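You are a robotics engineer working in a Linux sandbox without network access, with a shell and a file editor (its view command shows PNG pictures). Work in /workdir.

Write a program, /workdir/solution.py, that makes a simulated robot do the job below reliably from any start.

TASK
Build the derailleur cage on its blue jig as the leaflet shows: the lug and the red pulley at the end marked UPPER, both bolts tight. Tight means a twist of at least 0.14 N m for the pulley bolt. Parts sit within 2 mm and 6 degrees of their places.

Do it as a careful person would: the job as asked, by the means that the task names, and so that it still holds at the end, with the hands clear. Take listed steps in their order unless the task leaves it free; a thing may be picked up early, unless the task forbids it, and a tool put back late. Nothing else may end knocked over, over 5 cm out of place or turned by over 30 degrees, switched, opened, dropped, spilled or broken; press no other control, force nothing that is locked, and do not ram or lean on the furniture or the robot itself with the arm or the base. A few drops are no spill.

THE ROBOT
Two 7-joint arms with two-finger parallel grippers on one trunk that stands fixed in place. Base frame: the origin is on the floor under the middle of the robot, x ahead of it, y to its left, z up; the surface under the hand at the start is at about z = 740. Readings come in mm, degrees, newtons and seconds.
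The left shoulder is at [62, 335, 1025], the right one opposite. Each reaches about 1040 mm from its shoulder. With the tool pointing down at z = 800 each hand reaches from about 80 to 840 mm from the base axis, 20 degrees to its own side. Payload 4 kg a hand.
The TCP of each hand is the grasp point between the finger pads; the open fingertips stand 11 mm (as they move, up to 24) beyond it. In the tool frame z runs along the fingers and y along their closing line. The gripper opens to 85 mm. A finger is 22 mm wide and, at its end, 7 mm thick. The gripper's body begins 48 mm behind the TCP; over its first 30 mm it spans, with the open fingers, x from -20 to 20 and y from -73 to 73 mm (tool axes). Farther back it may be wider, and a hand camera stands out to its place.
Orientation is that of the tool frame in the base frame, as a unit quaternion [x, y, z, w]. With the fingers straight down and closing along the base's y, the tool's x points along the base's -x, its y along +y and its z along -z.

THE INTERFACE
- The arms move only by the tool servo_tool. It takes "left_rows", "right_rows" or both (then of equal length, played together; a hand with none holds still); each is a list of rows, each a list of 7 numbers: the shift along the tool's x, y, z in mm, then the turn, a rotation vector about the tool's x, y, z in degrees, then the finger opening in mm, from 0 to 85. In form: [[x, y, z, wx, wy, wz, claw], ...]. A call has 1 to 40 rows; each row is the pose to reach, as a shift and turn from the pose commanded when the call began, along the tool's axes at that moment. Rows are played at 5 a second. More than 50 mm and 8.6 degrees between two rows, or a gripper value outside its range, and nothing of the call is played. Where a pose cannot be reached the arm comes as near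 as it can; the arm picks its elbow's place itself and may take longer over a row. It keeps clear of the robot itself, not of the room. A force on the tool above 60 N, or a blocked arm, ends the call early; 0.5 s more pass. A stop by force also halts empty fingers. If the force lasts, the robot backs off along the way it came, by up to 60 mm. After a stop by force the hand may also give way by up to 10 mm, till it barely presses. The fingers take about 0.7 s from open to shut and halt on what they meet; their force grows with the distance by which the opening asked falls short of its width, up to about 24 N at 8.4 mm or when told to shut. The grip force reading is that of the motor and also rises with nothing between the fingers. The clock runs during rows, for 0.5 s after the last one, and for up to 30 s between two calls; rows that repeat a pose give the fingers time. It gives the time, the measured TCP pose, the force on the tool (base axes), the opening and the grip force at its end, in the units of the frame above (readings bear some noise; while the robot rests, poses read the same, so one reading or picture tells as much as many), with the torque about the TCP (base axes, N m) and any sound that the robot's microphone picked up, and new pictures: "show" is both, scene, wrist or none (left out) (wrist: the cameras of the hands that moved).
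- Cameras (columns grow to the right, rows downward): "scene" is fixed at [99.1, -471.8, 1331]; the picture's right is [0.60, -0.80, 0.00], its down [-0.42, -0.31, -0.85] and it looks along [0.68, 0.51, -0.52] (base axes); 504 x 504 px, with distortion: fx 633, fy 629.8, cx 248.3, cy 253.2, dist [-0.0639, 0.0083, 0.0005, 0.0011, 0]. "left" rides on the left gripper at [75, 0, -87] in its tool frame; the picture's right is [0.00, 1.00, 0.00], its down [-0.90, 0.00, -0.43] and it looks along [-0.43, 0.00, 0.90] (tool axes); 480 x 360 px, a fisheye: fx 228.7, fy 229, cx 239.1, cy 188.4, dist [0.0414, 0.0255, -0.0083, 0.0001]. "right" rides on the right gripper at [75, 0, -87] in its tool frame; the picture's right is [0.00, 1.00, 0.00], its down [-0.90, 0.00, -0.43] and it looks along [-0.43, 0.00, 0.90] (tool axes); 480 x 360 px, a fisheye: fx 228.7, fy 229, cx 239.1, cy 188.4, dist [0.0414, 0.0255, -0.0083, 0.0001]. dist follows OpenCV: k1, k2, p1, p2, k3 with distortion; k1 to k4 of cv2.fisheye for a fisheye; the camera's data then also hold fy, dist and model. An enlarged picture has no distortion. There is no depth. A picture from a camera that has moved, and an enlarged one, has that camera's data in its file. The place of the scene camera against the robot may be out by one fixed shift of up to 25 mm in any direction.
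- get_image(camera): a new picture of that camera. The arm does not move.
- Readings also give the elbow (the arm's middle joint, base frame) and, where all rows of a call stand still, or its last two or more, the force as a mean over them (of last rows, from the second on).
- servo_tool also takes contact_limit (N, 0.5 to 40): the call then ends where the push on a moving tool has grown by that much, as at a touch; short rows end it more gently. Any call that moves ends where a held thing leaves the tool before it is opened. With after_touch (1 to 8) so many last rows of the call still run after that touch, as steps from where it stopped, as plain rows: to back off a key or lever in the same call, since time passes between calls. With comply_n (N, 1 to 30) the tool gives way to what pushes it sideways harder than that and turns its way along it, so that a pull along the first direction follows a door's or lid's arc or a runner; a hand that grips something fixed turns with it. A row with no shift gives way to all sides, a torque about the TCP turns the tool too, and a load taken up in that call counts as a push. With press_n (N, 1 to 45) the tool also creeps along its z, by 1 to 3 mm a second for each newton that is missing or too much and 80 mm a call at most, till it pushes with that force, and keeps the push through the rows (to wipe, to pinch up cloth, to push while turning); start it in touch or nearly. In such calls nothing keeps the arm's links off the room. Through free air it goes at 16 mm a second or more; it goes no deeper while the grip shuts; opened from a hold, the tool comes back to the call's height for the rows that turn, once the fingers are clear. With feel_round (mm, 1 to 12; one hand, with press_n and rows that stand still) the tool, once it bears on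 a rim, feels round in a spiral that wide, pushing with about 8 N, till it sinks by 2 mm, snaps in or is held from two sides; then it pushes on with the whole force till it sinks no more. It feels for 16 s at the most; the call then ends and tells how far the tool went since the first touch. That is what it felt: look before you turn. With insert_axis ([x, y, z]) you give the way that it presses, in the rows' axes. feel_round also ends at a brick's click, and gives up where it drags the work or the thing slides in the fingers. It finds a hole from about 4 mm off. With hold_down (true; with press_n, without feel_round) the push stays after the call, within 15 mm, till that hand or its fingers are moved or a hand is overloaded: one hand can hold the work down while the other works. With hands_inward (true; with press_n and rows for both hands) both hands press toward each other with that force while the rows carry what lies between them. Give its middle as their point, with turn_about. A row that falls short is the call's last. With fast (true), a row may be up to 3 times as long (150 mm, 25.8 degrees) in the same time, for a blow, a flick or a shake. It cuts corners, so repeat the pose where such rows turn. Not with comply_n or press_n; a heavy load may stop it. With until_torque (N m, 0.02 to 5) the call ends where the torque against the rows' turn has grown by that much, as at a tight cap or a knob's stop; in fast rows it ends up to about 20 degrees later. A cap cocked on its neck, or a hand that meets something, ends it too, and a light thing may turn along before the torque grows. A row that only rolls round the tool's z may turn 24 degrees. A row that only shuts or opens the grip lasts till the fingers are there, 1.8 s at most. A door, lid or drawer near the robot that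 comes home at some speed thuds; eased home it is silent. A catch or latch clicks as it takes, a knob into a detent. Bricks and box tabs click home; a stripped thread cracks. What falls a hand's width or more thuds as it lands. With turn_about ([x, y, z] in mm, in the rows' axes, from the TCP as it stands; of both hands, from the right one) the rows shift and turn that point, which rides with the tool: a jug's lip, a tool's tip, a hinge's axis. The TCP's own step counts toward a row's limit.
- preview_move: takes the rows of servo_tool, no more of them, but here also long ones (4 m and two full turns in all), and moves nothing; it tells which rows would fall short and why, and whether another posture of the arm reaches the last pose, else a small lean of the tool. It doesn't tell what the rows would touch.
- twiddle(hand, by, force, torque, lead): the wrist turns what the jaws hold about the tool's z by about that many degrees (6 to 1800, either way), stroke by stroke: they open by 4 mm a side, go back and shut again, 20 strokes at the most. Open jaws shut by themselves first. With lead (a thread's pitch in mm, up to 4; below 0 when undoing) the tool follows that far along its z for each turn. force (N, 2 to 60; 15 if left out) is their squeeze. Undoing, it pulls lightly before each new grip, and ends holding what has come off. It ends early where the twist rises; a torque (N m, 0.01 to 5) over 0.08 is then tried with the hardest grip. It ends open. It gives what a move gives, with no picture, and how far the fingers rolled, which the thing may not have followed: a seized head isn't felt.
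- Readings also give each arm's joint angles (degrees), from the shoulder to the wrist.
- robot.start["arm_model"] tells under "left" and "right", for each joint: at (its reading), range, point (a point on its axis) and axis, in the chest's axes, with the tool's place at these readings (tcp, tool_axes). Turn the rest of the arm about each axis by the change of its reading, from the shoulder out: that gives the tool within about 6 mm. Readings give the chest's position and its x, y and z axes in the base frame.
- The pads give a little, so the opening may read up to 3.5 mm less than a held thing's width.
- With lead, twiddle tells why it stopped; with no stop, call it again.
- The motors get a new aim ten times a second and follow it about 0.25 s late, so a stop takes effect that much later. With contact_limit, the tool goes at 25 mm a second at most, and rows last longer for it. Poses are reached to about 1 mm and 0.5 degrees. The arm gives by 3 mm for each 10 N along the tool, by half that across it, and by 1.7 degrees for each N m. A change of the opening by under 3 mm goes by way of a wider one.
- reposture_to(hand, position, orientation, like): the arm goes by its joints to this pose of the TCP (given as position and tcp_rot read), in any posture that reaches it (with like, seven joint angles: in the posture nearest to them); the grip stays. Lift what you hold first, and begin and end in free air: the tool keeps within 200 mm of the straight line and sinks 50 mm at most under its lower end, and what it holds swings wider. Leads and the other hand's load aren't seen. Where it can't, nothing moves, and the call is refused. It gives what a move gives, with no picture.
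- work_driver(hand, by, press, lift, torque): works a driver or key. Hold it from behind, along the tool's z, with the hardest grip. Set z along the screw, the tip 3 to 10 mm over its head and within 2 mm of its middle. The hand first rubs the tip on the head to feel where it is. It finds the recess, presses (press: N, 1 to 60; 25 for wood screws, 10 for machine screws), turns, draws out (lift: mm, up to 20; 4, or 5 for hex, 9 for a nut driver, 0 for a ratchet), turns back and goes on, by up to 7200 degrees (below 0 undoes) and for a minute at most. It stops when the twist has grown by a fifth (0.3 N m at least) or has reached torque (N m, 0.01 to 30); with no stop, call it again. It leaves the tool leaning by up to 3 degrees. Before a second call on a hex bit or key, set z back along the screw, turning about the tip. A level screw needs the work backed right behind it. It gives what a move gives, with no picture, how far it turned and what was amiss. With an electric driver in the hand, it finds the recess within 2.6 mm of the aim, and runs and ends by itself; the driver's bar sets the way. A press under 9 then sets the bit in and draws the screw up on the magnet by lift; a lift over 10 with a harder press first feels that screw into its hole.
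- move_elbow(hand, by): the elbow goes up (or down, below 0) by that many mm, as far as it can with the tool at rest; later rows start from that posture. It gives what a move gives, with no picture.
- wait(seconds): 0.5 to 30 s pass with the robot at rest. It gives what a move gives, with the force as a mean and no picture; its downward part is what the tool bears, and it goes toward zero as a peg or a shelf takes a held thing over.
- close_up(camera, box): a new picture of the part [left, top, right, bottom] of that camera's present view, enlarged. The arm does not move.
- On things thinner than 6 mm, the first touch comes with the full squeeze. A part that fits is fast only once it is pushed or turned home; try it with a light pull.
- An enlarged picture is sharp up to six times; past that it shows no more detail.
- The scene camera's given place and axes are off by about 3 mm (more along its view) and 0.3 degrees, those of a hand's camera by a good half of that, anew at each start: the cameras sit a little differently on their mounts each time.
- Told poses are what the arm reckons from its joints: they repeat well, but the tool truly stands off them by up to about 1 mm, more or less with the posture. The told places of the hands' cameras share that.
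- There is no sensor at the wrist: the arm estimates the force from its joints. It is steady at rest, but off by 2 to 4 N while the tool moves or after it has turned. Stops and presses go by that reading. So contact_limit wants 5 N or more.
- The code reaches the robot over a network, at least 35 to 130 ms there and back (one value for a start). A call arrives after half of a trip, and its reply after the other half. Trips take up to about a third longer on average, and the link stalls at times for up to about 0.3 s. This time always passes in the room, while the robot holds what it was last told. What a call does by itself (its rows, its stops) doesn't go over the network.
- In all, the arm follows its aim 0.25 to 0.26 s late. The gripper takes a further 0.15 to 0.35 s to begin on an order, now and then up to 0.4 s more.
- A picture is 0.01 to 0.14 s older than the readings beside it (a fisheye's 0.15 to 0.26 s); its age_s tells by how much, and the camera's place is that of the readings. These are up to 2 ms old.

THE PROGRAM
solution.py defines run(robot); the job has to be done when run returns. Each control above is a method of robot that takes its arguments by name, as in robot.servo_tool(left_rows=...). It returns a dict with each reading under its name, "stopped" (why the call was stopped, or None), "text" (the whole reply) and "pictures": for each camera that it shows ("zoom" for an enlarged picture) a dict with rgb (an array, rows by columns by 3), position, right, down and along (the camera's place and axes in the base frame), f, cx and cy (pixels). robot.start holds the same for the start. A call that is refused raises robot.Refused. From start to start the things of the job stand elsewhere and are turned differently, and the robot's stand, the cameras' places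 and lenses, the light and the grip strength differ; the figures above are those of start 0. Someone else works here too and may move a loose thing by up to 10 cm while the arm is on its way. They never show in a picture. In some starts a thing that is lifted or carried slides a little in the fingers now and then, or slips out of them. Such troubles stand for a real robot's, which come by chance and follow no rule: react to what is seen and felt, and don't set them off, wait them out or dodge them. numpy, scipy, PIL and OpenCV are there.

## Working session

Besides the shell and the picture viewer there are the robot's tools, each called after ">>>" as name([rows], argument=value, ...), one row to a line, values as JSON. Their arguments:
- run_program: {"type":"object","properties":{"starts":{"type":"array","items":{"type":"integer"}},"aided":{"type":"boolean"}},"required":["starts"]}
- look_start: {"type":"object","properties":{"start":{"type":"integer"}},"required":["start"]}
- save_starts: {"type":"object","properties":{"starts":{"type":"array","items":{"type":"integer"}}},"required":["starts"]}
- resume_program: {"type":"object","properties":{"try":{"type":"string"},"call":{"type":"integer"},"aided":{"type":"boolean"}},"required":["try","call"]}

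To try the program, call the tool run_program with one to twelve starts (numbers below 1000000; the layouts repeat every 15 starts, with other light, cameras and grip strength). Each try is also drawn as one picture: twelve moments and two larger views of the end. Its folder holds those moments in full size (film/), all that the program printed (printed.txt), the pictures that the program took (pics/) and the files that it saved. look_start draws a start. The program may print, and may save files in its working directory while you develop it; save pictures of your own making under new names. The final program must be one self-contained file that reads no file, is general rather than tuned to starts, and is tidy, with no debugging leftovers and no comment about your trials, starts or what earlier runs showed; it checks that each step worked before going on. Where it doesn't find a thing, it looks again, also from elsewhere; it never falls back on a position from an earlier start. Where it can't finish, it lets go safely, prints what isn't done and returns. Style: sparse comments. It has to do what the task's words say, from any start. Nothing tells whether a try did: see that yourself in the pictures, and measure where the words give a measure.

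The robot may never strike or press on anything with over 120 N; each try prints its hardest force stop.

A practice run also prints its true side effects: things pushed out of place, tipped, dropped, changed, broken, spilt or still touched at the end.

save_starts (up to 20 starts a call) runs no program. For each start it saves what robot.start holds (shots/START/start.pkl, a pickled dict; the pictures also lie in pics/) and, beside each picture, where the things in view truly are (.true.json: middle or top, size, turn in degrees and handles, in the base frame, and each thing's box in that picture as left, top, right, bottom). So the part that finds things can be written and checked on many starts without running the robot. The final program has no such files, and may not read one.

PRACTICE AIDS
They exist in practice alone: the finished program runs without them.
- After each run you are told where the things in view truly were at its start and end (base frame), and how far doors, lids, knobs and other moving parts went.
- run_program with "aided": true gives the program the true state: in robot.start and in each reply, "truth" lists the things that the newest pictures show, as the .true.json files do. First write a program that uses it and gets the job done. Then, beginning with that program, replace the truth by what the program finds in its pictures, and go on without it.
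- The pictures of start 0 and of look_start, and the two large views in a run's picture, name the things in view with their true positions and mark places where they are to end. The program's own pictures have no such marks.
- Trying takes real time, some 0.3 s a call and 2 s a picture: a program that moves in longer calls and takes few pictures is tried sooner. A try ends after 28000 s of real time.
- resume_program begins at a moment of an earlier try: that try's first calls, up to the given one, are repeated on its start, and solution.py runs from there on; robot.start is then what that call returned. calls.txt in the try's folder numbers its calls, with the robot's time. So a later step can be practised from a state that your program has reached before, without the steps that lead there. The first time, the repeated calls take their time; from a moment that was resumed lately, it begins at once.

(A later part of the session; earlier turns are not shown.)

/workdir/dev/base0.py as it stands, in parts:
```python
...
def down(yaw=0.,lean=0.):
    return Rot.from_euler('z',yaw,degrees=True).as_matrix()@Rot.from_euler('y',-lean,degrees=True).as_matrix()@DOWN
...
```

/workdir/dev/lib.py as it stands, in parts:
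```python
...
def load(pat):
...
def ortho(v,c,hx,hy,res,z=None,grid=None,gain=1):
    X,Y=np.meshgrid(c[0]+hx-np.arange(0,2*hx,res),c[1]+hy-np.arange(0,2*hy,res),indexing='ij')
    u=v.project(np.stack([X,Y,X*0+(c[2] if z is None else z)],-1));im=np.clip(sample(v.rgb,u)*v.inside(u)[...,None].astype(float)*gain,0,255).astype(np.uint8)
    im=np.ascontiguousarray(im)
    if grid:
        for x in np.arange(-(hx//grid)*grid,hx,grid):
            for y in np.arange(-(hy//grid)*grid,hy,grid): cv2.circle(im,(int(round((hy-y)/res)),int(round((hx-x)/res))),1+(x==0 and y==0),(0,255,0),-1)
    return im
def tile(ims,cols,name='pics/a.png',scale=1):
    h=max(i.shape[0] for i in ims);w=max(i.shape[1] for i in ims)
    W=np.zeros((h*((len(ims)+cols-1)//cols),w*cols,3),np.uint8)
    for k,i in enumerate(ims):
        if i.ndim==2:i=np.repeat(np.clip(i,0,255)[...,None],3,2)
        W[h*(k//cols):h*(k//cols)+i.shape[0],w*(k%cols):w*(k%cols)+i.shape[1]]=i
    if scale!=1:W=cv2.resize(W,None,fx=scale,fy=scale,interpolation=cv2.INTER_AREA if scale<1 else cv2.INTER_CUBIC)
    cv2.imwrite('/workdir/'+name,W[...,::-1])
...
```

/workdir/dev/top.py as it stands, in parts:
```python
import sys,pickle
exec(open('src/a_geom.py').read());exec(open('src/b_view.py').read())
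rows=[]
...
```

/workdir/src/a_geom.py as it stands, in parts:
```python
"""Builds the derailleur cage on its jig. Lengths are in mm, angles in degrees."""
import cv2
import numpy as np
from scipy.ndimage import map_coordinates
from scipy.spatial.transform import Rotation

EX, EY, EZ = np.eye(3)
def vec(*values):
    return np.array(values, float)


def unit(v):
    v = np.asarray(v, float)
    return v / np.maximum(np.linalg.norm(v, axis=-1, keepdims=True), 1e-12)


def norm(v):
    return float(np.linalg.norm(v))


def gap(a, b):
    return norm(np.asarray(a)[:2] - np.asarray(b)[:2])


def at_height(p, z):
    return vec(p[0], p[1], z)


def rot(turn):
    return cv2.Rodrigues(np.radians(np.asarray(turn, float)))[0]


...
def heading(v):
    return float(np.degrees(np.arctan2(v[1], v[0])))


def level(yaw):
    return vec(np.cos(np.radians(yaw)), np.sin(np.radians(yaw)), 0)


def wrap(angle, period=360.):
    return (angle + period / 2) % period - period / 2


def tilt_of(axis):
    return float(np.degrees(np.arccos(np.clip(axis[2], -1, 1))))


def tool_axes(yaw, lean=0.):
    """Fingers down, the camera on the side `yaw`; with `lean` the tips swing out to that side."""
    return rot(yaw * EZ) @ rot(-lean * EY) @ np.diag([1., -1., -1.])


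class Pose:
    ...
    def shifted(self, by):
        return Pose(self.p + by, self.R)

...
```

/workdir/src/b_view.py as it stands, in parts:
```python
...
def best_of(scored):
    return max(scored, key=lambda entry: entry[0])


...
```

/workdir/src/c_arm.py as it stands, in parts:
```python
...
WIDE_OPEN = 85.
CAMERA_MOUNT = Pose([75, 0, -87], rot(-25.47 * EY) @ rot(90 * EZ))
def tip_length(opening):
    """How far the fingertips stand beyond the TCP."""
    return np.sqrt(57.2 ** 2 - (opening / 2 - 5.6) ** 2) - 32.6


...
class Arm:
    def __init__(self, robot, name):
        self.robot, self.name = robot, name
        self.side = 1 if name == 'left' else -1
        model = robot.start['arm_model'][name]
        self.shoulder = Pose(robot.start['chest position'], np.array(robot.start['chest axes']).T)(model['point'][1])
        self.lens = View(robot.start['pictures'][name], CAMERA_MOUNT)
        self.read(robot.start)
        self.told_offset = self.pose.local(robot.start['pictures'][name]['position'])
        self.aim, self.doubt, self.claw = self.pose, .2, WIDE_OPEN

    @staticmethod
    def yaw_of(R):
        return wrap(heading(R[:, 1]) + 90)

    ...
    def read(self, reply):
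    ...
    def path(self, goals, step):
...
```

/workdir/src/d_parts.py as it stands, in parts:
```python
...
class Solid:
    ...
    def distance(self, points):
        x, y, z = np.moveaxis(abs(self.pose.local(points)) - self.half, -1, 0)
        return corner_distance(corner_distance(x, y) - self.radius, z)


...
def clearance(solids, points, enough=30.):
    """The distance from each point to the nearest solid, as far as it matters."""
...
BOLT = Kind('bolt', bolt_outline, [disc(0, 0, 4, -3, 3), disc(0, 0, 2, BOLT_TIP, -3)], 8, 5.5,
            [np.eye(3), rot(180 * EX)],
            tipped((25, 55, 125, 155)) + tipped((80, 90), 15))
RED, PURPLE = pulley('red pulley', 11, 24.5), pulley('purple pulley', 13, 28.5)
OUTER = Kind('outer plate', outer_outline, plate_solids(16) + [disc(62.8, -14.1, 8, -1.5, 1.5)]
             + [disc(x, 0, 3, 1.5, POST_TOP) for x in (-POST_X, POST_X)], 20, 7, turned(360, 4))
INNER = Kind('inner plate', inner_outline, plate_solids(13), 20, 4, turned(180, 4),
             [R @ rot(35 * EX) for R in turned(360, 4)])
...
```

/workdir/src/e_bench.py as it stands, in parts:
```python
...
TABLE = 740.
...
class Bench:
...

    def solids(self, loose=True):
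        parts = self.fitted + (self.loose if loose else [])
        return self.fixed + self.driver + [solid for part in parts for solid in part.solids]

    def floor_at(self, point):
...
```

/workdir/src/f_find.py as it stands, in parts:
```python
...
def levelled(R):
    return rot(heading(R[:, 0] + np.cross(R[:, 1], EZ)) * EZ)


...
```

View /workdir/pics/a.png

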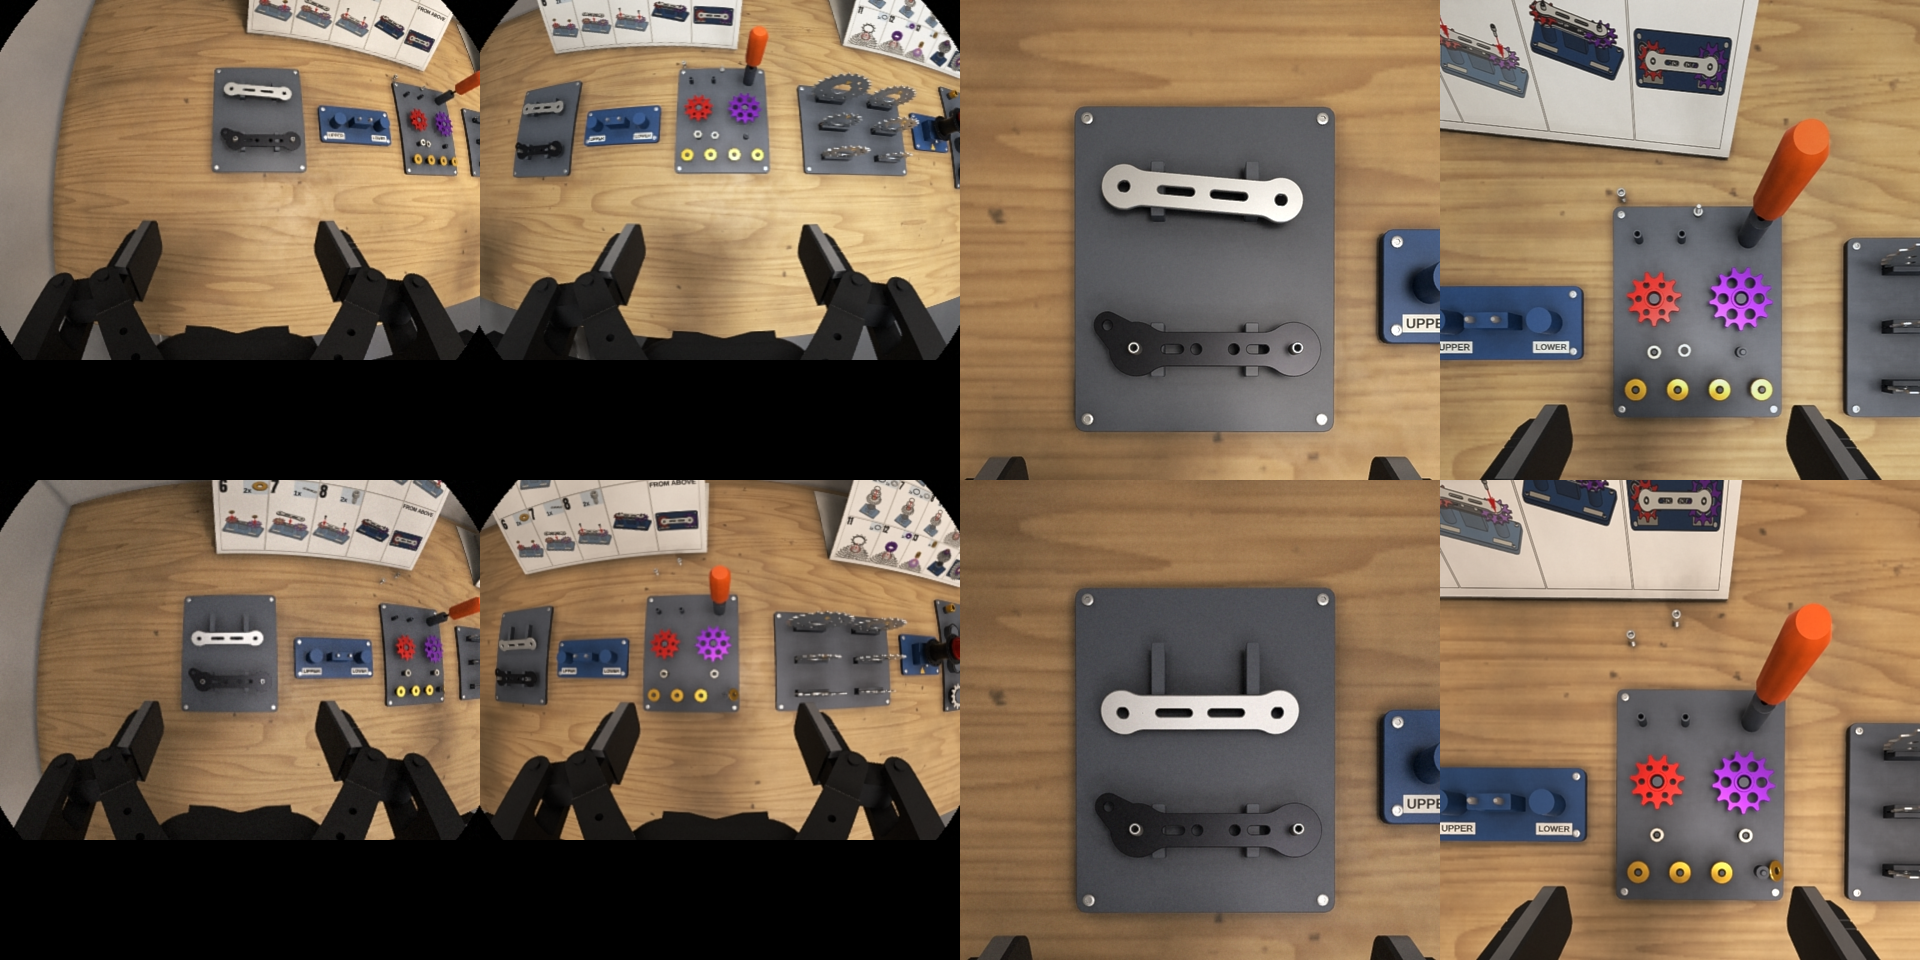

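```bash
cd /workdir; grep -l "twiddle" runs/*/printed.txt; for f in $(grep -l "twiddle" runs/*/printed.txt); do echo == $f; grep -A1 twiddle $f | cut -c1-420 | head -12; grep twiddle $(dirname $f)/calls.txt | cut -c1-200; done; grep -l feel_round runs/*/solution.py; python3 -c "
import pickle;d=pickle.load(open('shots/0/start.pkl','rb'));print(d['arm_model']['left']['range'],d['arm_model']['right']['range'])"
```

```text
runs/010_start10/printed.txt
== runs/010_start10/printed.txt
[6]   twiddle fingers rolled: 920.0 | strokes: 6
time_s: 275.4
--
[9]   twiddle fingers rolled: 900.0 | strokes: 6
time_s: 346.3
--
[12]   twiddle fingers rolled: 264.0 | strokes: 4 | stopped: it turns too hard, or the strokes slip, at about 0.18 N m
time_s: 387.5
203 275.4 s twiddle
206 346.3 s twiddle
209 387.5 s twiddle
[[-175.0, 175.0], [-126.0, 126.0], [-175.0, 175.0], [2.0, 145.0], [-175.0, 175.0], [-117.0, 117.0], [-175.0, 175.0]] [[-175.0, 175.0], [-126.0, 126.0], [-175.0, 175.0], [2.0, 145.0], [-175.0, 175.0], [-117.0, 117.0], [-175.0, 175.0]]
```

```bash
cd /workdir; cut -c1-200 runs/020_start10/printed.txt | head -48; echo; cut -c1-220 runs/022_start10/printed.txt | head -16
```

```text
[7] 25.2 [('out', [641.0, 135.0], -91.0, 0, 774.0), ('pul', [639.0, 176.0], -49.0, 0, 779.0), ('hex', [717.0, -103.0], -85.0, 2, 748.0)]
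[9] 25.2 [('out', [641.0, 135.0], -91.0, 0, 774.0), ('pul', [639.0, 176.0], -49.0, 0, 779.0), ('hex', [717.0, -102.0], -85.0, 2, 813.0)]
[12] head [639.45 176.56 794.5 ] 0.37
[14] [ 33.7  53.5 -15.3  58.1  14.7  42.9  -3.7] [('out', [641.0, 135.0], -91.0, 0, 774.0), ('pul', [639.0, 176.0], -49.0, 0, 779.0), ('hex', [639.0, 177.0], -60.0, 1, 797.0)]
[15] bit [1.62 1.81 5.09] guess [ 0.26 -0.34  5.09] 0.82 [-0.  0.  1.]
[17] bit [0.56 2.9  2.78] guess [-0.05 -0.36  2.78] 0.93 [-0.02  0.    1.  ]
[18]   servo_tool stopped in row 8 (right hand): touch
[18] [-0.9  0.4  3.8]
[19] bit [ 0.18 -0.18  0.94] guess [0.67 2.95 0.94] 0.88 [-0.01  0.    1.  ]
[20] bit [ 0.29 -0.07  0.94] guess [0.67 2.95 0.94] 0.88 [-0.01  0.    1.  ]
[22] 50 [0.04 0.25 0.83] [-0.1 -0.2  7.2] ('out', [641.0, 134.0], -91.0, 0, 774.0) ('pul', [639.0, 176.0], -49.0, 0, 779.0) ('hex', [638.0, 175.0], -55.0, 1, 793.0)
[23] bit [ 0.39 -0.03  0.83] guess [0.04 0.25 0.83] 0.9 [-0.01 -0.    1.  ]
[25] 55 [ 0.48 -0.13  0.83] [-0.8 -1.3  6.7] ('out', [641.0, 134.0], -91.0, 0, 774.0) ('pul', [639.0, 176.0], -49.0, 0, 779.0) ('hex', [638.0, 175.0], -50.0, 1, 793.0)
[26] bit [0.51 0.05 0.83] guess [ 0.48 -0.13  0.83] 0.88 [-0.01  0.    1.  ]
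[28] 60 [0.37 0.08 0.74] [ 0.  -0.4  6.8] ('out', [641.0, 134.0], -91.0, 0, 774.0) ('pul', [639.0, 176.0], -49.0, 0, 779.0) ('hex', [638.0, 175.0], -45.0, 2, 793.0)
[29] bit [0.64 0.01 0.74] guess [0.37 0.08 0.74] 0.75 [-0.02 -0.    1.  ]
[31] 65 [0.59 0.33 0.83] [ 0.1 -1.3  7.9] ('out', [641.0, 134.0], -91.0, 0, 774.0) ('pul', [639.0, 176.0], -49.0, 0, 779.0) ('hex', [638.0, 175.0], -40.0, 1, 793.0)
[32] bit [0.79 0.05 0.83] guess [0.59 0.33 0.83] 0.88 [-0.01 -0.    1.  ]
[34] 70 [0.77 0.28 0.74] [-0.8 -0.6  7.3] ('out', [641.0, 134.0], -91.0, 0, 774.0) ('pul', [639.0, 176.0], -49.0, 0, 779.0) ('hex', [638.0, 175.0], -35.0, 2, 793.0)
[35] bit [0.75 0.1  0.74] guess [0.77 0.28 0.74] 0.88 [-0.02 -0.    1.  ]
[37] 75 [ 0.84 -0.13  0.14] [-0.8 -0.4  6. ] ('out', [641.0, 134.0], -91.0, 0, 774.0) ('pul', [639.0, 176.0], -50.0, 0, 779.0) ('hex', [638.0, 174.0], -30.0, 2, 792.0)
[38] bit [ 0.81 -0.6   0.14] guess [ 0.84 -0.13  0.14] 0.7 [-0.01 -0.    1.  ]
[40] 80 [ 0.38 -0.38 -1.18] [ 0.1 -1.3  5.8] ('out', [641.0, 134.0], -91.0, 0, 774.0) ('pul', [639.0, 176.0], -49.0, 0, 779.0) ('hex', [638.0, 175.0], -25.0, 1, 791.0)
[41] bit [ 0.81 -1.84 -1.18] guess [ 0.38 -0.38 -1.18] 0.95 [-0.01 -0.    1.  ]
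[43] 85 [ 0.88 -1.33 -1.09] [ 0.1 -1.1  6.9] ('out', [641.0, 135.0], -91.0, 0, 774.0) ('pul', [639.0, 176.0], -49.0, 0, 779.0) ('hex', [638.0, 175.0], -20.0, 1, 791.0)
[44] bit [ 0.8  -1.51 -1.09] guess [ 0.88 -1.33 -1.09] 0.95 [-0.01 -0.    1.  ]
[46] 90 [ 0.8  -1.4  -1.18] [ 2.5 -0.7  6.6] ('out', [641.0, 135.0], -91.0, 0, 774.0) ('pul', [639.0, 177.0], -49.0, 0, 779.0) ('hex', [639.0, 175.0], -15.0, 1, 791.0)
[47] bit [ 0.73 -1.41 -1.18] guess [ 0.8  -1.4  -1.18] 0.93 [-0. -0.  1.]
[49] 95 [ 0.77 -1.33 -1.19] [-1.5 -1.2  6.8] ('out', [641.0, 135.0], -91.0, 0, 774.0) ('pul', [639.0, 176.0], -49.0, 0, 779.0) ('hex', [639.0, 175.0], -10.0, 1, 791.0)
[50] bit [ 0.62 -1.44 -1.19] guess [ 0.77 -1.33 -1.19] 0.93 [0. 0. 1.]
[52] 100 [ 0.07 -1.43 -1.19] [-1.  -0.5  6.9] ('out', [641.0, 135.0], -90.0, 0, 774.0) ('pul', [638.0, 176.0], -47.0, 0, 779.0) ('hex', [638.0, 175.0], -5.0, 1, 791.0)
[53] bit [-0.08 -1.66 -1.19] guess [ 0.07 -1.43 -1.19] 0.9 [0.01 0.   1.  ]
[55] 105 [-1.4  -1.14 -1.18] [-0.2 -2.5  7.6] ('out', [641.0, 135.0], -88.0, 0, 774.0) ('pul', [637.0, 177.0], -43.0, 1, 779.0) ('hex', [637.0, 175.0], 0.0, 1, 791.0)
[56] bit [-1.14 -1.53 -1.18] guess [-1.4  -1.14 -1.18] 0.9 [-0.01  0.    1.  ]
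[58] 110 [-1.19 -1.7  -0.98] [ 0.2 -0.2  8.3] ('out', [641.0, 135.0], -88.0, 0, 774.0) ('pul', [637.0, 177.0], -39.0, 1, 779.0) ('hex', [637.0, 175.0], 3.0, 1, 791.0)
[59] bit [-1.41 -1.34 -0.98] guess [-1.19 -1.7  -0.98] 0.9 [-0.  0.  1.]
[60]   servo_tool right hand out of reach, approached as far as the arm can: row 1 (row 1: joint 4 at its end (1 is at the shoulder); short by 4.0 mm and 6.0 degrees)
[61] 115 [-1.5  -1.15 -1.15] [ 1.1 -0.4  7.3] ('out', [641.0, 135.0], -88.0, 0, 774.0) ('pul', [637.0, 177.0], -38.0, 1, 779.0) ('hex', [637.0, 175.0], 4.0, 2, 791.0)
[62]   servo_tool right hand out of reach, approached as far as the arm can: row 3 (row 3: joint 4 at its end (1 is at the shoulder); short by 3.0 mm and 2.0 degrees)
[63] [-1.29 -0.85 -1.12] [-0.5 -0.5  5.7] [('out', [641.0, 135.0], -88.0, 0, 774.0), ('pul', [637.0, 177.0], -36.0, 1, 779.0), ('hex', [636.0, 175.0], 6.0, 2, 791.0)]
[64]   servo_tool right hand out of reach, approached as far as the arm can: row 1 (row 1: joint 4 at its end (1 is at the shoulder); short by 4.0 mm and 1.0 degrees)
[65] 110 110.32 [-1.42 -0.82 -1.11] [-1.5  1.1  6.3] -0.27 25.2 ('out', [641.0, 135.0], -88.0, 0, 774.0) ('pul', [637.0, 177.0], -37.0, 1, 779.0) ('hex', [636.0, 174.0], 5.0, 2, 791.0)
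[67] 105 105.75 [-1.14 -0.8  -1.13] [-0.9 -0.3  5.1] -0.09 25.2 ('out', [641.0, 135.0], -89.0, 0, 774.0) ('pul', [637.0, 177.0], -38.0, 0, 779.0) ('hex', [636.0, 175.0], 1.0, 2, 791.0)
[69] 100 100.32 [-1.25 -0.89 -1.14] [ 0.2 -0.6  7. ] -0.05 25.2 ('out', [641.0, 135.0], -89.0, 0, 774.0) ('pul', [637.0, 177.0], -38.0, 0, 779.0) ('hex', [636.0, 175.0], -5.0, 2, 791.0)
[71] 95 95.23 [-1.35 -0.82 -1.11] [-1.2 -0.8  6.5] -0.1 25.2 ('out', [641.0, 135.0], -89.0, 0, 774.0) ('pul', [637.0, 177.0], -38.0, 0, 779.0) ('hex', [636.0, 175.0], -10.0, 2, 791.0)
[73] 90 90.4 [-1.31 -1.36 -1.22] [-0.8 -1.2  6.5] -0.06 25.2 ('out', [641.0, 135.0], -89.0, 0, 774.0) ('pul', [637.0, 177.0], -38.0, 0, 779.0) ('hex', [636.0, 175.0], -15.0, 2, 791.0)
[75] 85 85.7 [-1.12 -1.34 -1.22] [-0.6 -0.3  7. ] -0.04 25.2 ('out', [641.0, 135.0], -89.0, 0, 774.0) ('pul', [637.0, 177.0], -38.0, 0, 779.0) ('hex', [636.0, 175.0], -19.0, 2, 791.0)
[77] 80 80.58 [-0.41 -1.53 -1.29] [ 0.4 -0.7  5.2] 0.09 25.2 ('out', [641.0, 135.0], -90.0, 0, 774.0) ('pul', [638.0, 177.0], -43.0, 1, 779.0) ('hex', [636.0, 175.0], -24.0, 2, 791.0)

[3] [('out', [641.0, 135.0], -90.0, 0, 774.0), ('pul', [638.0, 177.0], -49.0, 0, 779.0), ('hex', [638.0, 175.0], -20.0, 1, 791.0)]
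[4]   servo_tool stopped in row 11 (right hand): the torque grew by the amount asked; the commanded pose is now the measured one
[5] -19.91 -19.91 [ 0.23 -0.25  0.08] ('out', [641.0, 135.0], -92.0, 1, 774.0) ('pul', [639.0, 176.0], -57.0, 1, 779.0) ('hex', [638.0, 176.0], -40.0, 1, 791.0)
[7] -25.91 -25.65 [1.82 0.25 0.22] [ 1.  -0.2  2.3] 0.18 25.2 33.0 ('out', [641.0, 135.0], -92.0, 1, 774.0) ('pul', [640.0, 176.0], -62.0, 1, 779.0) ('hex', [639.0, 176.0], -46.0, 1, 791.0)
[9] -31.91 -31.3 [2.32 0.26 0.23] [ 1.7 -0.8  1.5] 0.45 25.2 33.1 ('out', [641.0, 135.0], -93.0, 1, 774.0) ('pul', [640.0, 176.0], -65.0, 1, 779.0) ('hex', [639.0, 176.0], -49.0, 1, 791.0)
[11] -37.91 -37.13 [ 2.02 -0.37  0.13] [ 1.7 -2.8  3. ] 0.4 25.5 32.9 ('out', [641.0, 135.0], -93.0, 0, 774.0) ('pul', [640.0, 176.0], -64.0, 0, 779.0) ('hex', [640.0, 176.0], -48.0, 0, 791.0)
[13] -43.91 -43.47 [ 1.62 -0.77  0.12] [ 0.  -3.7  1.1] 0.36 25.9 32.4 ('out', [641.0, 135.0], -93.0, 0, 774.0) ('pul', [640.0, 176.0], -64.0, 0, 779.0) ('hex', [640.0, 177.0], -48.0, 0, 791.0)
[15] -49.91 -49.58 [ 0.93 -0.91  0.11] [ 0.4 -2.2  2. ] 0.26 25.5 32.7 ('out', [641.0, 135.0], -93.0, 0, 774.0) ('pul', [640.0, 176.0], -64.0, 1, 779.0) ('hex', [641.0, 178.0], -47.0, 1, 791.0)
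[17] -55.91 -55.64 [ 0.74 -1.14  0.2 ] [-0.6 -4.3  1. ] 0.39 25.2 33.1 ('out', [641.0, 135.0], -93.0, 1, 774.0) ('pul', [640.0, 177.0], -64.0, 1, 779.0) ('hex', [641.0, 178.0], -48.0, 1, 791.0)
[19] -61.91 -61.17 [ 1.33 -0.95  0.22] [ 1.  -2.2  1.6] 0.46 25.2 33.2 ('out', [641.0, 135.0], -93.0, 0, 774.0) ('pul', [641.0, 177.0], -65.0, 1, 779.0) ('hex', [641.0, 177.0], -49.0, 1, 791.0)
[21] -67.91 -67.08 [ 0.3  -1.03  0.1 ] [-0.9 -3.6  3.5] 0.48 25.5 32.8 ('out', [641.0, 135.0], -93.0, 0, 774.0) ('pul', [640.0, 177.0], -65.0, 0, 779.0) ('hex', [640.0, 177.0], -49.0, 0, 792.0)
[23] -73.91 -73.3 [ 0.81 -0.45  0.1 ] [-1.  -3.5  2.2] 0.53 25.9 32.8 ('out', [641.0, 135.0], -93.0, 1, 774.0) ('pul', [641.0, 177.0], -65.0, 1, 779.0) ('hex', [642.0, 177.0], -48.0, 1, 791.0)
[25] -79.91 -79.63 [-0.23 -0.84  0.5 ] [-0.7 -2.8  1.1] 0.26 25.5 33.0 ('out', [641.0, 135.0], -93.0, 1, 774.0) ('pul', [641.0, 177.0], -64.0, 1, 779.0) ('hex', [642.0, 177.0], -48.0, 1, 791.0)
[27] -85.91 -85.52 [ 0.22 -0.86  0.51] [ 1.  -4.6  0.9] 0.52 25.2 32.3 ('out', [641.0, 135.0], -93.0, 1, 773.0) ('pul', [641.0, 177.0], -64.0, 2, 779.0) ('hex', [643.0, 177.0], -48.0, 2, 791.0)
[29] [-3.2 -2.3  3.6] [('out', [641.0, 135.0], -92.0, 0, 774.0), ('pul', [639.0, 177.0], -62.0, 0, 779.0), ('hex', [642.0, 177.0], -36.0, 2, 791.0)]
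[31] [0.22 0.32 6.48] [-1.2 -0.7 -0.2] [('out', [641.0, 135.0], -91.0, 0, 774.0), ('pul', [639.0, 176.0], -61.0, 0, 779.0), ('hex', [643.0, 178.0], -36.0, 2, 798.0)]
```

```bash
cd /workdir; tail -22 runs/010_start10/solution.py | cut -c1-220; grep -v "^left_\|^right_\|^chest" runs/010_start10/printed.txt | cut -c1-260 | head -40; grep left_tcp_rot runs/010_start10/printed.txt;  grep left_position runs/010_start10/printed.txt; grep "left_joint" runs/010_start10/printed.txt
```

```text
    robot.get_image(camera='scene')
    for t in robot.truth:
        if abs(t['centre'][1]-130)<70 and t['name']!='leaflet':note('T',t['name'],t['centre'],t['yaw'],t['tilt'],t['foot_top_z'])
def run(robot):
    robot=Counted(robot)
    L=Arm(robot,'left');L.claw=16
    L.lens.pose=Pose(CAMERA_MOUNT.p+[-1.17,1.01,-1.83],rot([-.03,-.07,.12])@CAMERA_MOUNT.R)
    note('yaw',L.yaw,L.pose.p)
    R=tool_axes(0)
    c=vec(639.6,176.4,796)
    g=Pose(at_height(c,794.5+tip_length(8)),R)
    L.move(g.shifted(25*EZ),settle=1,claw=16)
    p,_=measure(L,BOLT,Pose(c),'pre')
    g=Pose(at_height(p.p,g.p[2]),R)
    L.move(g,step=5,contact_limit=8,settle=1)
    note(L.pose.p,g.p)
    for k in range(3):
        r=L.resync(robot.twiddle(hand='left',by=1800,force=20,torque=.2,lead=.8))
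        print(r['text']);print([k for k in r])
        note(L.pose.p,L.yaw,L.opening)
        keep('tw',views=[L.zoom(c,16)])
        truth(robot)
[2] yaw -19.9 [638.3 177.5 849.1]
[4] pre bolt [641.16 175.93 796.01] d [ 1.56 -0.47  0.01] 0.05 0.0 0.44
[5] [640.6 176.2 818.6] [641.16 175.93 819.08]
[6]   twiddle fingers rolled: 920.0 | strokes: 6
time_s: 275.4
fingers rolled: 920.0
strokes: 6
['stopped', 'text', 'time_s', 'left_position', 'left_tcp_rot', 'left_contact_force', 'left_mean force', 'left_ft_torque', 'left_opening', 'left_grasp_force', 'left_joint angles', 'left_elbow', 'right_position', 'right_tcp_rot', 'right_contact_force', 'right_me
[6] [637.9 176.3 815.3] 159.61 14.0
[8] T outer cage plate [641.0, 135.0, 781.0] -89.0 0 [774.0, 788.0]
[8] T inner cage plate [638.0, 130.0, 787.0] -89.0 0 [786.0, 789.0]
[8] T upper pulley [638.0, 176.0, 781.0] -89.0 0 [779.0, 784.0]
[8] T dust shield [638.0, 176.0, 778.0] -89.0 0 [777.0, 779.0]
[8] T dust shield [637.0, 176.0, 785.0] -29.0 0 [784.0, 786.0]
[8] T lower pulley [639.0, 84.0, 780.0] -56.0 7 [774.0, 787.0]
[8] T pulley bolt [637.0, 176.0, 790.0] 100.0 0 [782.0, 797.0]
[9]   twiddle fingers rolled: 900.0 | strokes: 6
time_s: 346.3
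fingers rolled: 900.0
strokes: 6
['stopped', 'text', 'time_s', 'left_position', 'left_tcp_rot', 'left_contact_force', 'left_mean force', 'left_ft_torque', 'left_opening', 'left_grasp_force', 'left_joint angles', 'left_elbow', 'right_position', 'right_tcp_rot', 'right_contact_force', 'right_me
[9] [637.8 175.8 813.1] 159.02 14.0
[11] T outer cage plate [641.0, 135.0, 781.0] -89.0 0 [774.0, 788.0]
[11] T inner cage plate [638.0, 130.0, 787.0] -89.0 0 [786.0, 789.0]
[11] T upper pulley [637.0, 176.0, 781.0] -89.0 0 [779.0, 784.0]
[11] T pulley bush [637.0, 176.0, 781.0] -89.0 0 [779.0, 784.0]
[11] T dust shield [637.0, 176.0, 785.0] -29.0 0 [784.0, 786.0]
[11] T lower pulley [639.0, 84.0, 780.0] -55.0 7 [774.0, 787.0]
[11] T pulley bolt [637.0, 176.0, 787.0] -81.0 0 [780.0, 795.0]
[12]   twiddle fingers rolled: 264.0 | strokes: 4 | stopped: it turns too hard, or the strokes slip, at about 0.18 N m
time_s: 387.5
fingers rolled: 264.0
strokes: 4
stopped: it turns too hard, or the strokes slip, at about 0.18 N m
['stopped', 'text', 'time_s', 'left_position', 'left_tcp_rot', 'left_contact_force', 'left_mean force', 'left_ft_torque', 'left_opening', 'left_grasp_force', 'left_joint angles', 'left_elbow', 'right_position', 'right_tcp_rot', 'right_contact_force', 'right_me
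[12] [639.5 175.5 813. ] 215.17 14.3
[14] T outer cage plate [641.0, 135.0, 781.0] -91.0 0 [774.0, 788.0]
[14] T inner cage plate [638.0, 130.0, 787.0] -91.0 0 [786.0, 789.0]
[14] T upper pulley [639.0, 176.0, 781.0] -91.0 0 [779.0, 784.0]
[14] T dust shield [639.0, 176.0, 778.0] -91.0 0 [777.0, 779.0]
left_tcp_rot: [0.177, 0.984, 0.0, 0.002]
['stopped', 'text', 'time_s', 'left_position', 'left_tcp_rot', 'left_contact_force', 'left_mean force', 'left_ft_torque', 'left_opening', 'left_grasp_force', 'left_joint angles', 'left_elbow', 'right_position', 'right_tcp_rot', 'right_contact_force', 'right_mean force', 'right_ft_torque', 'right_opening', 'right_grasp_force', 'right_joint angles', 'right_elbow', 'chest position', 'chest axes', 'fingers rolled', 'strokes', 'truth', 'pictures']
left_tcp_rot: [0.182, 0.983, 0.001, 0.001]
['stopped', 'text', 'time_s', 'left_position', 'left_tcp_rot', 'left_contact_force', 'left_mean force', 'left_ft_torque', 'left_opening', 'left_grasp_force', 'left_joint angles', 'left_elbow', 'right_position', 'right_tcp_rot', 'right_contact_force', 'right_mean force', 'right_ft_torque', 'right_opening', 'right_grasp_force', 'right_joint angles', 'right_elbow', 'chest position', 'chest axes', 'fingers rolled', 'strokes', 'truth', 'pictures']
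left_tcp_rot: [-0.302, 0.953, 0.001, -0.001]
['stopped', 'text', 'time_s', 'left_position', 'left_tcp_rot', 'left_contact_force', 'left_mean force', 'left_ft_torque', 'left_opening', 'left_grasp_force', 'left_joint angles', 'left_elbow', 'right_position', 'right_tcp_rot', 'right_contact_force', 'right_mean force', 'right_ft_torque', 'right_opening', 'right_grasp_force', 'right_joint angles', 'right_elbow', 'chest position', 'chest axes', 'fingers rolled', 'strokes', 'truth', 'pictures']
left_position: [637.9, 176.3, 815.3]
['stopped', 'text', 'time_s', 'left_position', 'left_tcp_rot', 'left_contact_force', 'left_mean force', 'left_ft_torque', 'left_opening', 'left_grasp_force', 'left_joint angles', 'left_elbow', 'right_position', 'right_tcp_rot', 'right_contact_force', 'right_mean force', 'right_ft_torque', 'right_opening', 'right_grasp_force', 'right_joint angles', 'right_elbow', 'chest position', 'chest axes', 'fingers rolled', 'strokes', 'truth', 'pictures']
left_position: [637.8, 175.8, 813.1]
['stopped', 'text', 'time_s', 'left_position', 'left_tcp_rot', 'left_contact_force', 'left_mean force', 'left_ft_torque', 'left_opening', 'left_grasp_force', 'left_joint angles', 'left_elbow', 'right_position', 'right_tcp_rot', 'right_contact_force', 'right_mean force', 'right_ft_torque', 'right_opening', 'right_grasp_force', 'right_joint angles', 'right_elbow', 'chest position', 'chest axes', 'fingers rolled', 'strokes', 'truth', 'pictures']
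left_position: [639.5, 175.5, 813.0]
['stopped', 'text', 'time_s', 'left_position', 'left_tcp_rot', 'left_contact_force', 'left_mean force', 'left_ft_torque', 'left_opening', 'left_grasp_force', 'left_joint angles', 'left_elbow', 'right_position', 'right_tcp_rot', 'right_contact_force', 'right_mean force', 'right_ft_torque', 'right_opening', 'right_grasp_force', 'right_joint angles', 'right_elbow', 'chest position', 'chest axes', 'fingers rolled', 'strokes', 'truth', 'pictures']
left_joint angles: [-4.6, 59.0, -43.5, 69.0, 40.2, 66.5, 160.6]
['stopped', 'text', 'time_s', 'left_position', 'left_tcp_rot', 'left_contact_force', 'left_mean force', 'left_ft_torque', 'left_opening', 'left_grasp_force', 'left_joint angles', 'left_elbow', 'right_position', 'right_tcp_rot', 'right_contact_force', 'right_mean force', 'right_ft_torque', 'right_opening', 'right_grasp_force', 'right_joint angles', 'right_elbow', 'chest position', 'chest axes', 'fingers rolled', 'strokes', 'truth', 'pictures']
left_joint angles: [-4.4, 59.1, -43.1, 68.8, 39.9, 66.4, 161.3]
['stopped', 'text', 'time_s', 'left_position', 'left_tcp_rot', 'left_contact_force', 'left_mean force', 'left_ft_torque', 'left_opening', 'left_grasp_force', 'left_joint angles', 'left_elbow', 'right_position', 'right_tcp_rot', 'right_contact_force', 'right_mean force', 'right_ft_torque', 'right_opening', 'right_grasp_force', 'right_joint angles', 'right_elbow', 'chest position', 'chest axes', 'fingers rolled', 'strokes', 'truth', 'pictures']
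left_joint angles: [0.5, 56.1, -31.0, 68.2, 28.7, 63.3, 111.9]
['stopped', 'text', 'time_s', 'left_position', 'left_tcp_rot', 'left_contact_force', 'left_mean force', 'left_ft_torque', 'left_opening', 'left_grasp_force', 'left_joint angles', 'left_elbow', 'right_position', 'right_tcp_rot', 'right_contact_force', 'right_mean force', 'right_ft_torque', 'right_opening', 'right_grasp_force', 'right_joint angles', 'right_elbow', 'chest position', 'chest axes', 'fingers rolled', 'strokes', 'truth', 'pictures']
```

```bash
cd /workdir; cat > src/g_plan.py <<'E'
# ---------------------------------------------------------------- choosing grips and routes

UPPER_ARM, FOREARM, WRIST, FULL_REACH = 420., 315., 309.5, 727.
LEANS, OFFSETS = (-35, -30, -20, -10, 0, 5, 10, 15, 20, 25, 30, 40, 50, 58), (0, -4, 4, -7.5, 7.5)
HOVER = 30.


def strain(arm, pose):
    """How awkward a pose is for the arm with its elbow up; infinite where it is out of reach."""
    way = pose.p - WRIST * pose.axis - arm.shoulder
    reach = norm(way)
    if not 300 < reach < FULL_REACH:
        return np.inf
    dip = np.degrees(np.arccos((reach ** 2 + FOREARM ** 2 - UPPER_ARM ** 2) / (2 * reach * FOREARM)))
    wrist = (rot(heading(way) * EZ) @ rot((tilt_of(way / reach) + dip) * EY)).T @ pose.R
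    roll, bend, twist = abs(heading(wrist[:, 2])), tilt_of(wrist[:, 2]), abs(heading(wrist[2]))
    if roll > 135 or not 13 < bend < 112 or twist > 148 or abs(arm.yaw_of(pose.R)) > 170:
        return np.inf
    return twist / 300 + np.maximum([(reach - 705) / 20, (25 - bend) / 10, (roll - 70) / 60, (twist - 115) / 30], 0).sum()


def within_reach(arm, pose):
    way = pose.p - WRIST * pose.axis - arm.shoulder
    excess = norm(way[:2]) - np.sqrt(max((FULL_REACH - 1) ** 2 - way[2] ** 2, 0))
    return pose.shifted(-max(excess, 0) * level(heading(way)))


def grid(*axes):
    return np.stack(np.meshgrid(*axes), -1).reshape(-1, len(axes)).astype(float)


def mirrored(points):
    return np.vstack([points, points * np.r_[1, -1, np.ones(points.shape[1] - 2)]])


def tip_points(opening, width):
    across = np.linspace(-11, 11, 7)
    return mirrored(np.vstack([grid(across, width / 2 + 1.5, tip_length(width)),
                               grid(across, opening / 2 + vec(2, 7), tip_length(opening))]))


@lru_cache(None)
def hand_points(opening):
    """Rows of a point on the hand behind the fingertips and the room that it wants."""
    half, tip = opening / 2, tip_length(opening)
    fingers = [grid((-11, 0, 11), (half + 2, half + 6 + back / 3), tip - back, 1.5 + back / 6) for back in (7, 15, 26)]
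    return mirrored(np.vstack([
        *fingers, grid((-16, 16), (half + 5, half + 24), tip - 40, 8), grid((-20, 20), (25, half + 36), -36, 12),
        grid((-21, 21), (12, 36, half / 2 + 52), -58, 14), grid((50, 78, 105), (0, 24), (-74, -102, -130), 14),
        grid((-38, 0, 38), (15, 44), (-85, -120, -170, -230, -300), 14), grid(-65, (0, 28), (-110, -150), 14),
        grid(85, (15, 45), (-160, -210), 14)]))


def freedom(solids, poses, points):
    """The least share of its wanted room that a point has in any of these poses."""
    return (clearance(solids, [pose(points[:, :3]) for pose in poses]) / points[:, 3]).min()


def crowding(share):
    return 6 * max(1 - share, 0) ** 2 if share > .3 else np.inf


def hidden(solids, hand, point):
    sight = point + np.outer(np.arange(8, 130, 6), unit(hand(CAMERA_MOUNT.p) - point))
    return clearance(solids, sight).min() < 2.5


def way_out(grasp):
    """Upward, as far as the open fingers allow."""
    return unit(EZ - grasp.R[2, 1] * grasp.R[:, 1])


def cheapest(options, surcharge):
    """The least total of (cost, option) pairs, working out surcharges only while they can still win."""
    best = np.inf, None
    for cost, option in sorted(options, key=lambda entry: entry[0]):
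        if cost >= best[0]:
            break
        extra, result = surcharge(*option)
        if cost + extra < best[0]:
            best = cost + extra, result
    return best


Plan = namedtuple('Plan', 'arm grasp drop opening shallow')


def plan_transfer(bench, arms, part, frames, target, yaws, under):
    """The cheapest grip that takes one of the frames on the part to upright at the target, and its cost.

    The fingers close along the frame's y. `yaws` gives for each frame the yaws that it may end at."""
    kind = part.kind
    solids = bench.solids(without=part)
    at_part, at_target = ([s for s in solids if s.distance(p) < 260] for p in (part.pose.p, target))

    def grip(lean, offset):
        sin, cos = level(lean)[1::-1]
        depth = min((under - 11 * abs(sin) - offset * sin) / cos, 5 + kind.is_large)
        bite = depth + kind.solids[0].half[2] * cos - 7 * abs(sin) * (kind.teeth > 0)
        return Pose(-tool_axes(0, lean) @ (offset, 0, tip_length(kind.width) - depth), tool_axes(0, lean)), bite

    def tightness(near, pose, opening):
        tips = clearance(near, pose(tip_points(opening, kind.width)) + 2.2 * EZ).min() / 2.4
        return crowding(min(tips, freedom(near, [pose, pose.shifted(HOVER * way_out(pose))], hand_points(opening))))

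    @lru_cache(None)
    def drop(arm, lean, offset, ends):
        poses = [Pose(target, rot(yaw * EZ)) @ grips[lean, offset][0] for yaw in ends]
        return cheapest([(strain(arm, pose.shifted(HOVER * EZ)), [pose]) for pose in poses],
                        lambda pose: (tightness(at_target, pose, kind.width + 5), pose))

    def pick(arm, lean, offset, frame, ends, opening):
        cost, end = drop(arm, lean, offset, ends)
        if end is None:
            return cost, None
        grasp, bite = Pose(part.pose.p, frame) @ grips[lean, offset][0], grips[lean, offset][1]
        backs = np.arange(0, bite - .9, .3)
        tips = grasp(tip_points(opening, kind.width)) - backs[:, None, None] * grasp.axis
        free = backs[clearance(at_part, tips, 3.).min(1) > .2]
        if len(free) == 0:
            return np.inf, None
        grasp, bite = grasp.shifted(-free[0] * grasp.axis), bite - free[0]
        cost += tightness(at_part, grasp, opening) + 2 * hidden(at_part, grasp.shifted(HOVER * EZ), part.pose.p)
        return cost + .4 * min(free[0], max(3.5 - bite, 0)), Plan(arm, grasp, end, opening, free[0] > 0 and bite < 2.8)

    grips = {(lean, offset): grip(lean, offset) for lean in LEANS for offset in OFFSETS[:1 if kind.is_large else 5]}
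    options = []
    for arm, (frame, ends), lean in product(arms, zip(frames, yaws), LEANS):
        hover = (Pose(part.pose.p, frame) @ grips[lean, 0][0]).shifted(HOVER * EZ)
        slant = tilt_of(-hover.axis)
        cost = strain(arm, hover) if slant < 63 else np.inf
        cost += abs(lean - 12) / 40 + max(slant - 25, 0) / 40 + 2 * abs(hover.R[2, 1]) + .4 * arm.parked
        cost += min(norm(hover.R - arm.aim.R), .3)
        for offset, spare in product(OFFSETS, (8, 4)):
            bite = grips.get((lean, offset), (0, 0))[1]
            if bite > 1:
                options.append((cost + (offset / 9) ** 2 + .4 * max(3.5 - bite, 0) + .6 * (spare < 8),
                                (arm, lean, offset, frame, ends, kind.width + spare)))
    return cheapest(options, pick)


def grip_yaws(kind):
    if kind.is_plate:
        return 0, 180
    return tuple(np.arange(90, 450, 180 / kind.teeth if kind.teeth else 15))


def plan_fitting(bench, arms, part, seat):
    kind, yaws = part.kind, grip_yaws(part.kind)
    if kind is INNER:
        yaws = sorted(yaws, key=lambda yaw: abs(wrap(part.pose.yaw + yaw - seat.yaw)))
    ends = [tuple(seat.yaw + vec(*([yaw] if kind is OUTER else yaws))) for yaw in yaws]
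    return plan_transfer(bench, arms, part, [part.pose.R @ rot(yaw * EZ) for yaw in yaws], seat.p, ends, kind.under)


def plan_laying(bench, arms, part):
    """Takes an awkward part to a free spot, where it falls flat. A bolt on its head is tipped over."""
    kind, tilt = part.kind, tilt_of(part.pose.axis)
    if kind.is_plate or not 10 < tilt < 150:
        frames = [levelled(part.pose.R) @ rot(yaw * EZ) for yaw in grip_yaws(kind)]
    else:
        frames = [rot((heading(part.pose.axis) + yaw) * EZ) for yaw in (0, 180)]
    height = part.pose.p[2] - part.bottom
    if kind is BOLT and tilt > 150:
        frames, height = [frame @ rot(58 * EY) for frame in frames], 5.
    return plan_transfer(bench, arms, part, frames, bench.free_spot() + (height + .3) * EZ,
                         [(-90, 90)] * len(frames), height)


def side_look(bench, arm, hover, point, sideways=False):
    """A second pose, near the hover pose, from which the camera sees the point."""
    yaw, solids = arm.yaw_of(hover.R), bench.solids()
    options = []
    for rank, turn in enumerate((90, -90, 180, 0) if sideways else (180, 130, -130, 90, -90, 0)):
        for rise in (35, 70):
            pose = within_reach(arm, hover.shifted(rise * EZ + (65 if sideways else 55) * level(yaw + turn)))
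            options.append((strain(arm, pose) + .3 * rank + rise / 50 - gap(pose.p, hover.p) / 20, [pose]))

    def surcharge(pose):
        room = min(freedom(solids, [pose], hand_points(30.)), clearance(solids, pose(tip_points(30, 0))).min() / 12)
        return crowding(room) + 3 * hidden(solids, pose, point + 2 * EZ), pose
    return cheapest(options, surcharge)[1] or within_reach(arm, hover.shifted(70 * EZ))


def route(bench, arm, goal, opening, load):
    """Up, across at the lowest clear height, and down."""
    hand, solids = hand_points(round(opening)), bench.solids()
    outer = np.vstack([tip_points(opening, 0), *load])
    points = np.vstack([hand, np.c_[outer, np.full(len(outer), 2.)]])
    far = gap(arm.aim.p, goal.p) > 90
    wide = np.c_[points[:, :3], np.maximum(points[:, 3], 14 if far else 5)]
    options = []
    for rise, back in product(np.arange(0, 280, 20), (0, 50)):
        height = max(arm.aim.p[2], goal.p[2], (TABLE + 85) * far) + rise
        corners = [Pose(at_height(end.p - back * unit(end.p - arm.shoulder), height), end.R) for end in (arm.aim, goal)]
        poses = [within_reach(arm, pose) for pose in arm.path(corners + [goal], 12)]
        across = [pose for pose in poses if pose.p[2] > height - .1]
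        share = min(freedom(solids, poses, points), freedom(solids, across, wide))
        options.append((share, [within_reach(arm, pose) for pose in arm.path(corners + [goal], 30)[:-1]] + [goal]))
        if share > min(1., freedom(solids, [arm.aim, goal], points)) - .1:
            break
    return best_of(options)[1]


E
python3 - <<'E'
import re
p='src/a_geom.py';s=open(p).read()
s=s.replace('import cv2\n','from collections import namedtuple\nfrom functools import lru_cache\nfrom itertools import product\n\nimport cv2\n',1).replace('from scipy.ndimage import map_coordinates\n','')
open(p,'w').write(s)
p='src/d_parts.py';s=open(p).read()
s=s.replace("""8, 5.5,
            [np.eye(3), rot(180 * EX)],
            tipped""","""8, 8.8,
            [np.eye(3), rot(180 * EX)], tipped""")
open(p,'w').write(s)
p='src/c_arm.py';s=open(p).read()
s=s.replace("self.aim, self.doubt, self.claw = self.pose, .2, WIDE_OPEN","self.aim, self.doubt, self.claw = self.pose, .2, WIDE_OPEN\n        self.parked, self.held = False, None")
open(p,'w').write(s)
p='src/e_bench.py';s=open(p).read()
s=s.replace("""    def solids(self, loose=True):
        parts = self.fitted + (self.loose if loose else [])
        return self.fixed + self.driver + [solid for part in parts for solid in part.solids]
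""","""    def solids(self, loose=True, without=None):
        parts = self.fitted + (self.loose if loose else [])
        return self.fixed + self.driver + [solid for part in parts if part is not without for solid in part.solids]

    def free_spot(self):
        spots = [self.jig((x, y, 0)) for y in (150, 110) for x in (0, -45, 45)]
        others = [solid for part in self.loose for solid in part.solids]
        return max(spots, key=lambda spot: clearance(others, spot, 80.))
""")
open(p,'w').write(s)
E
cat > /tmp/v.py <<'E'
exec(open('dev/lib.py').read())
ims=[]
for s in (1,13):
    S=load(f'024_start{s}')
    ims+=[ortho(v,vec(600,50,740),400,480,2,grid=100) for v in S[0]['views']+[d['full'] for d in S if d['tag']=='survey']]
tile(ims,4)
E
python3 /tmp/v.py
```

```text
(no output)
```

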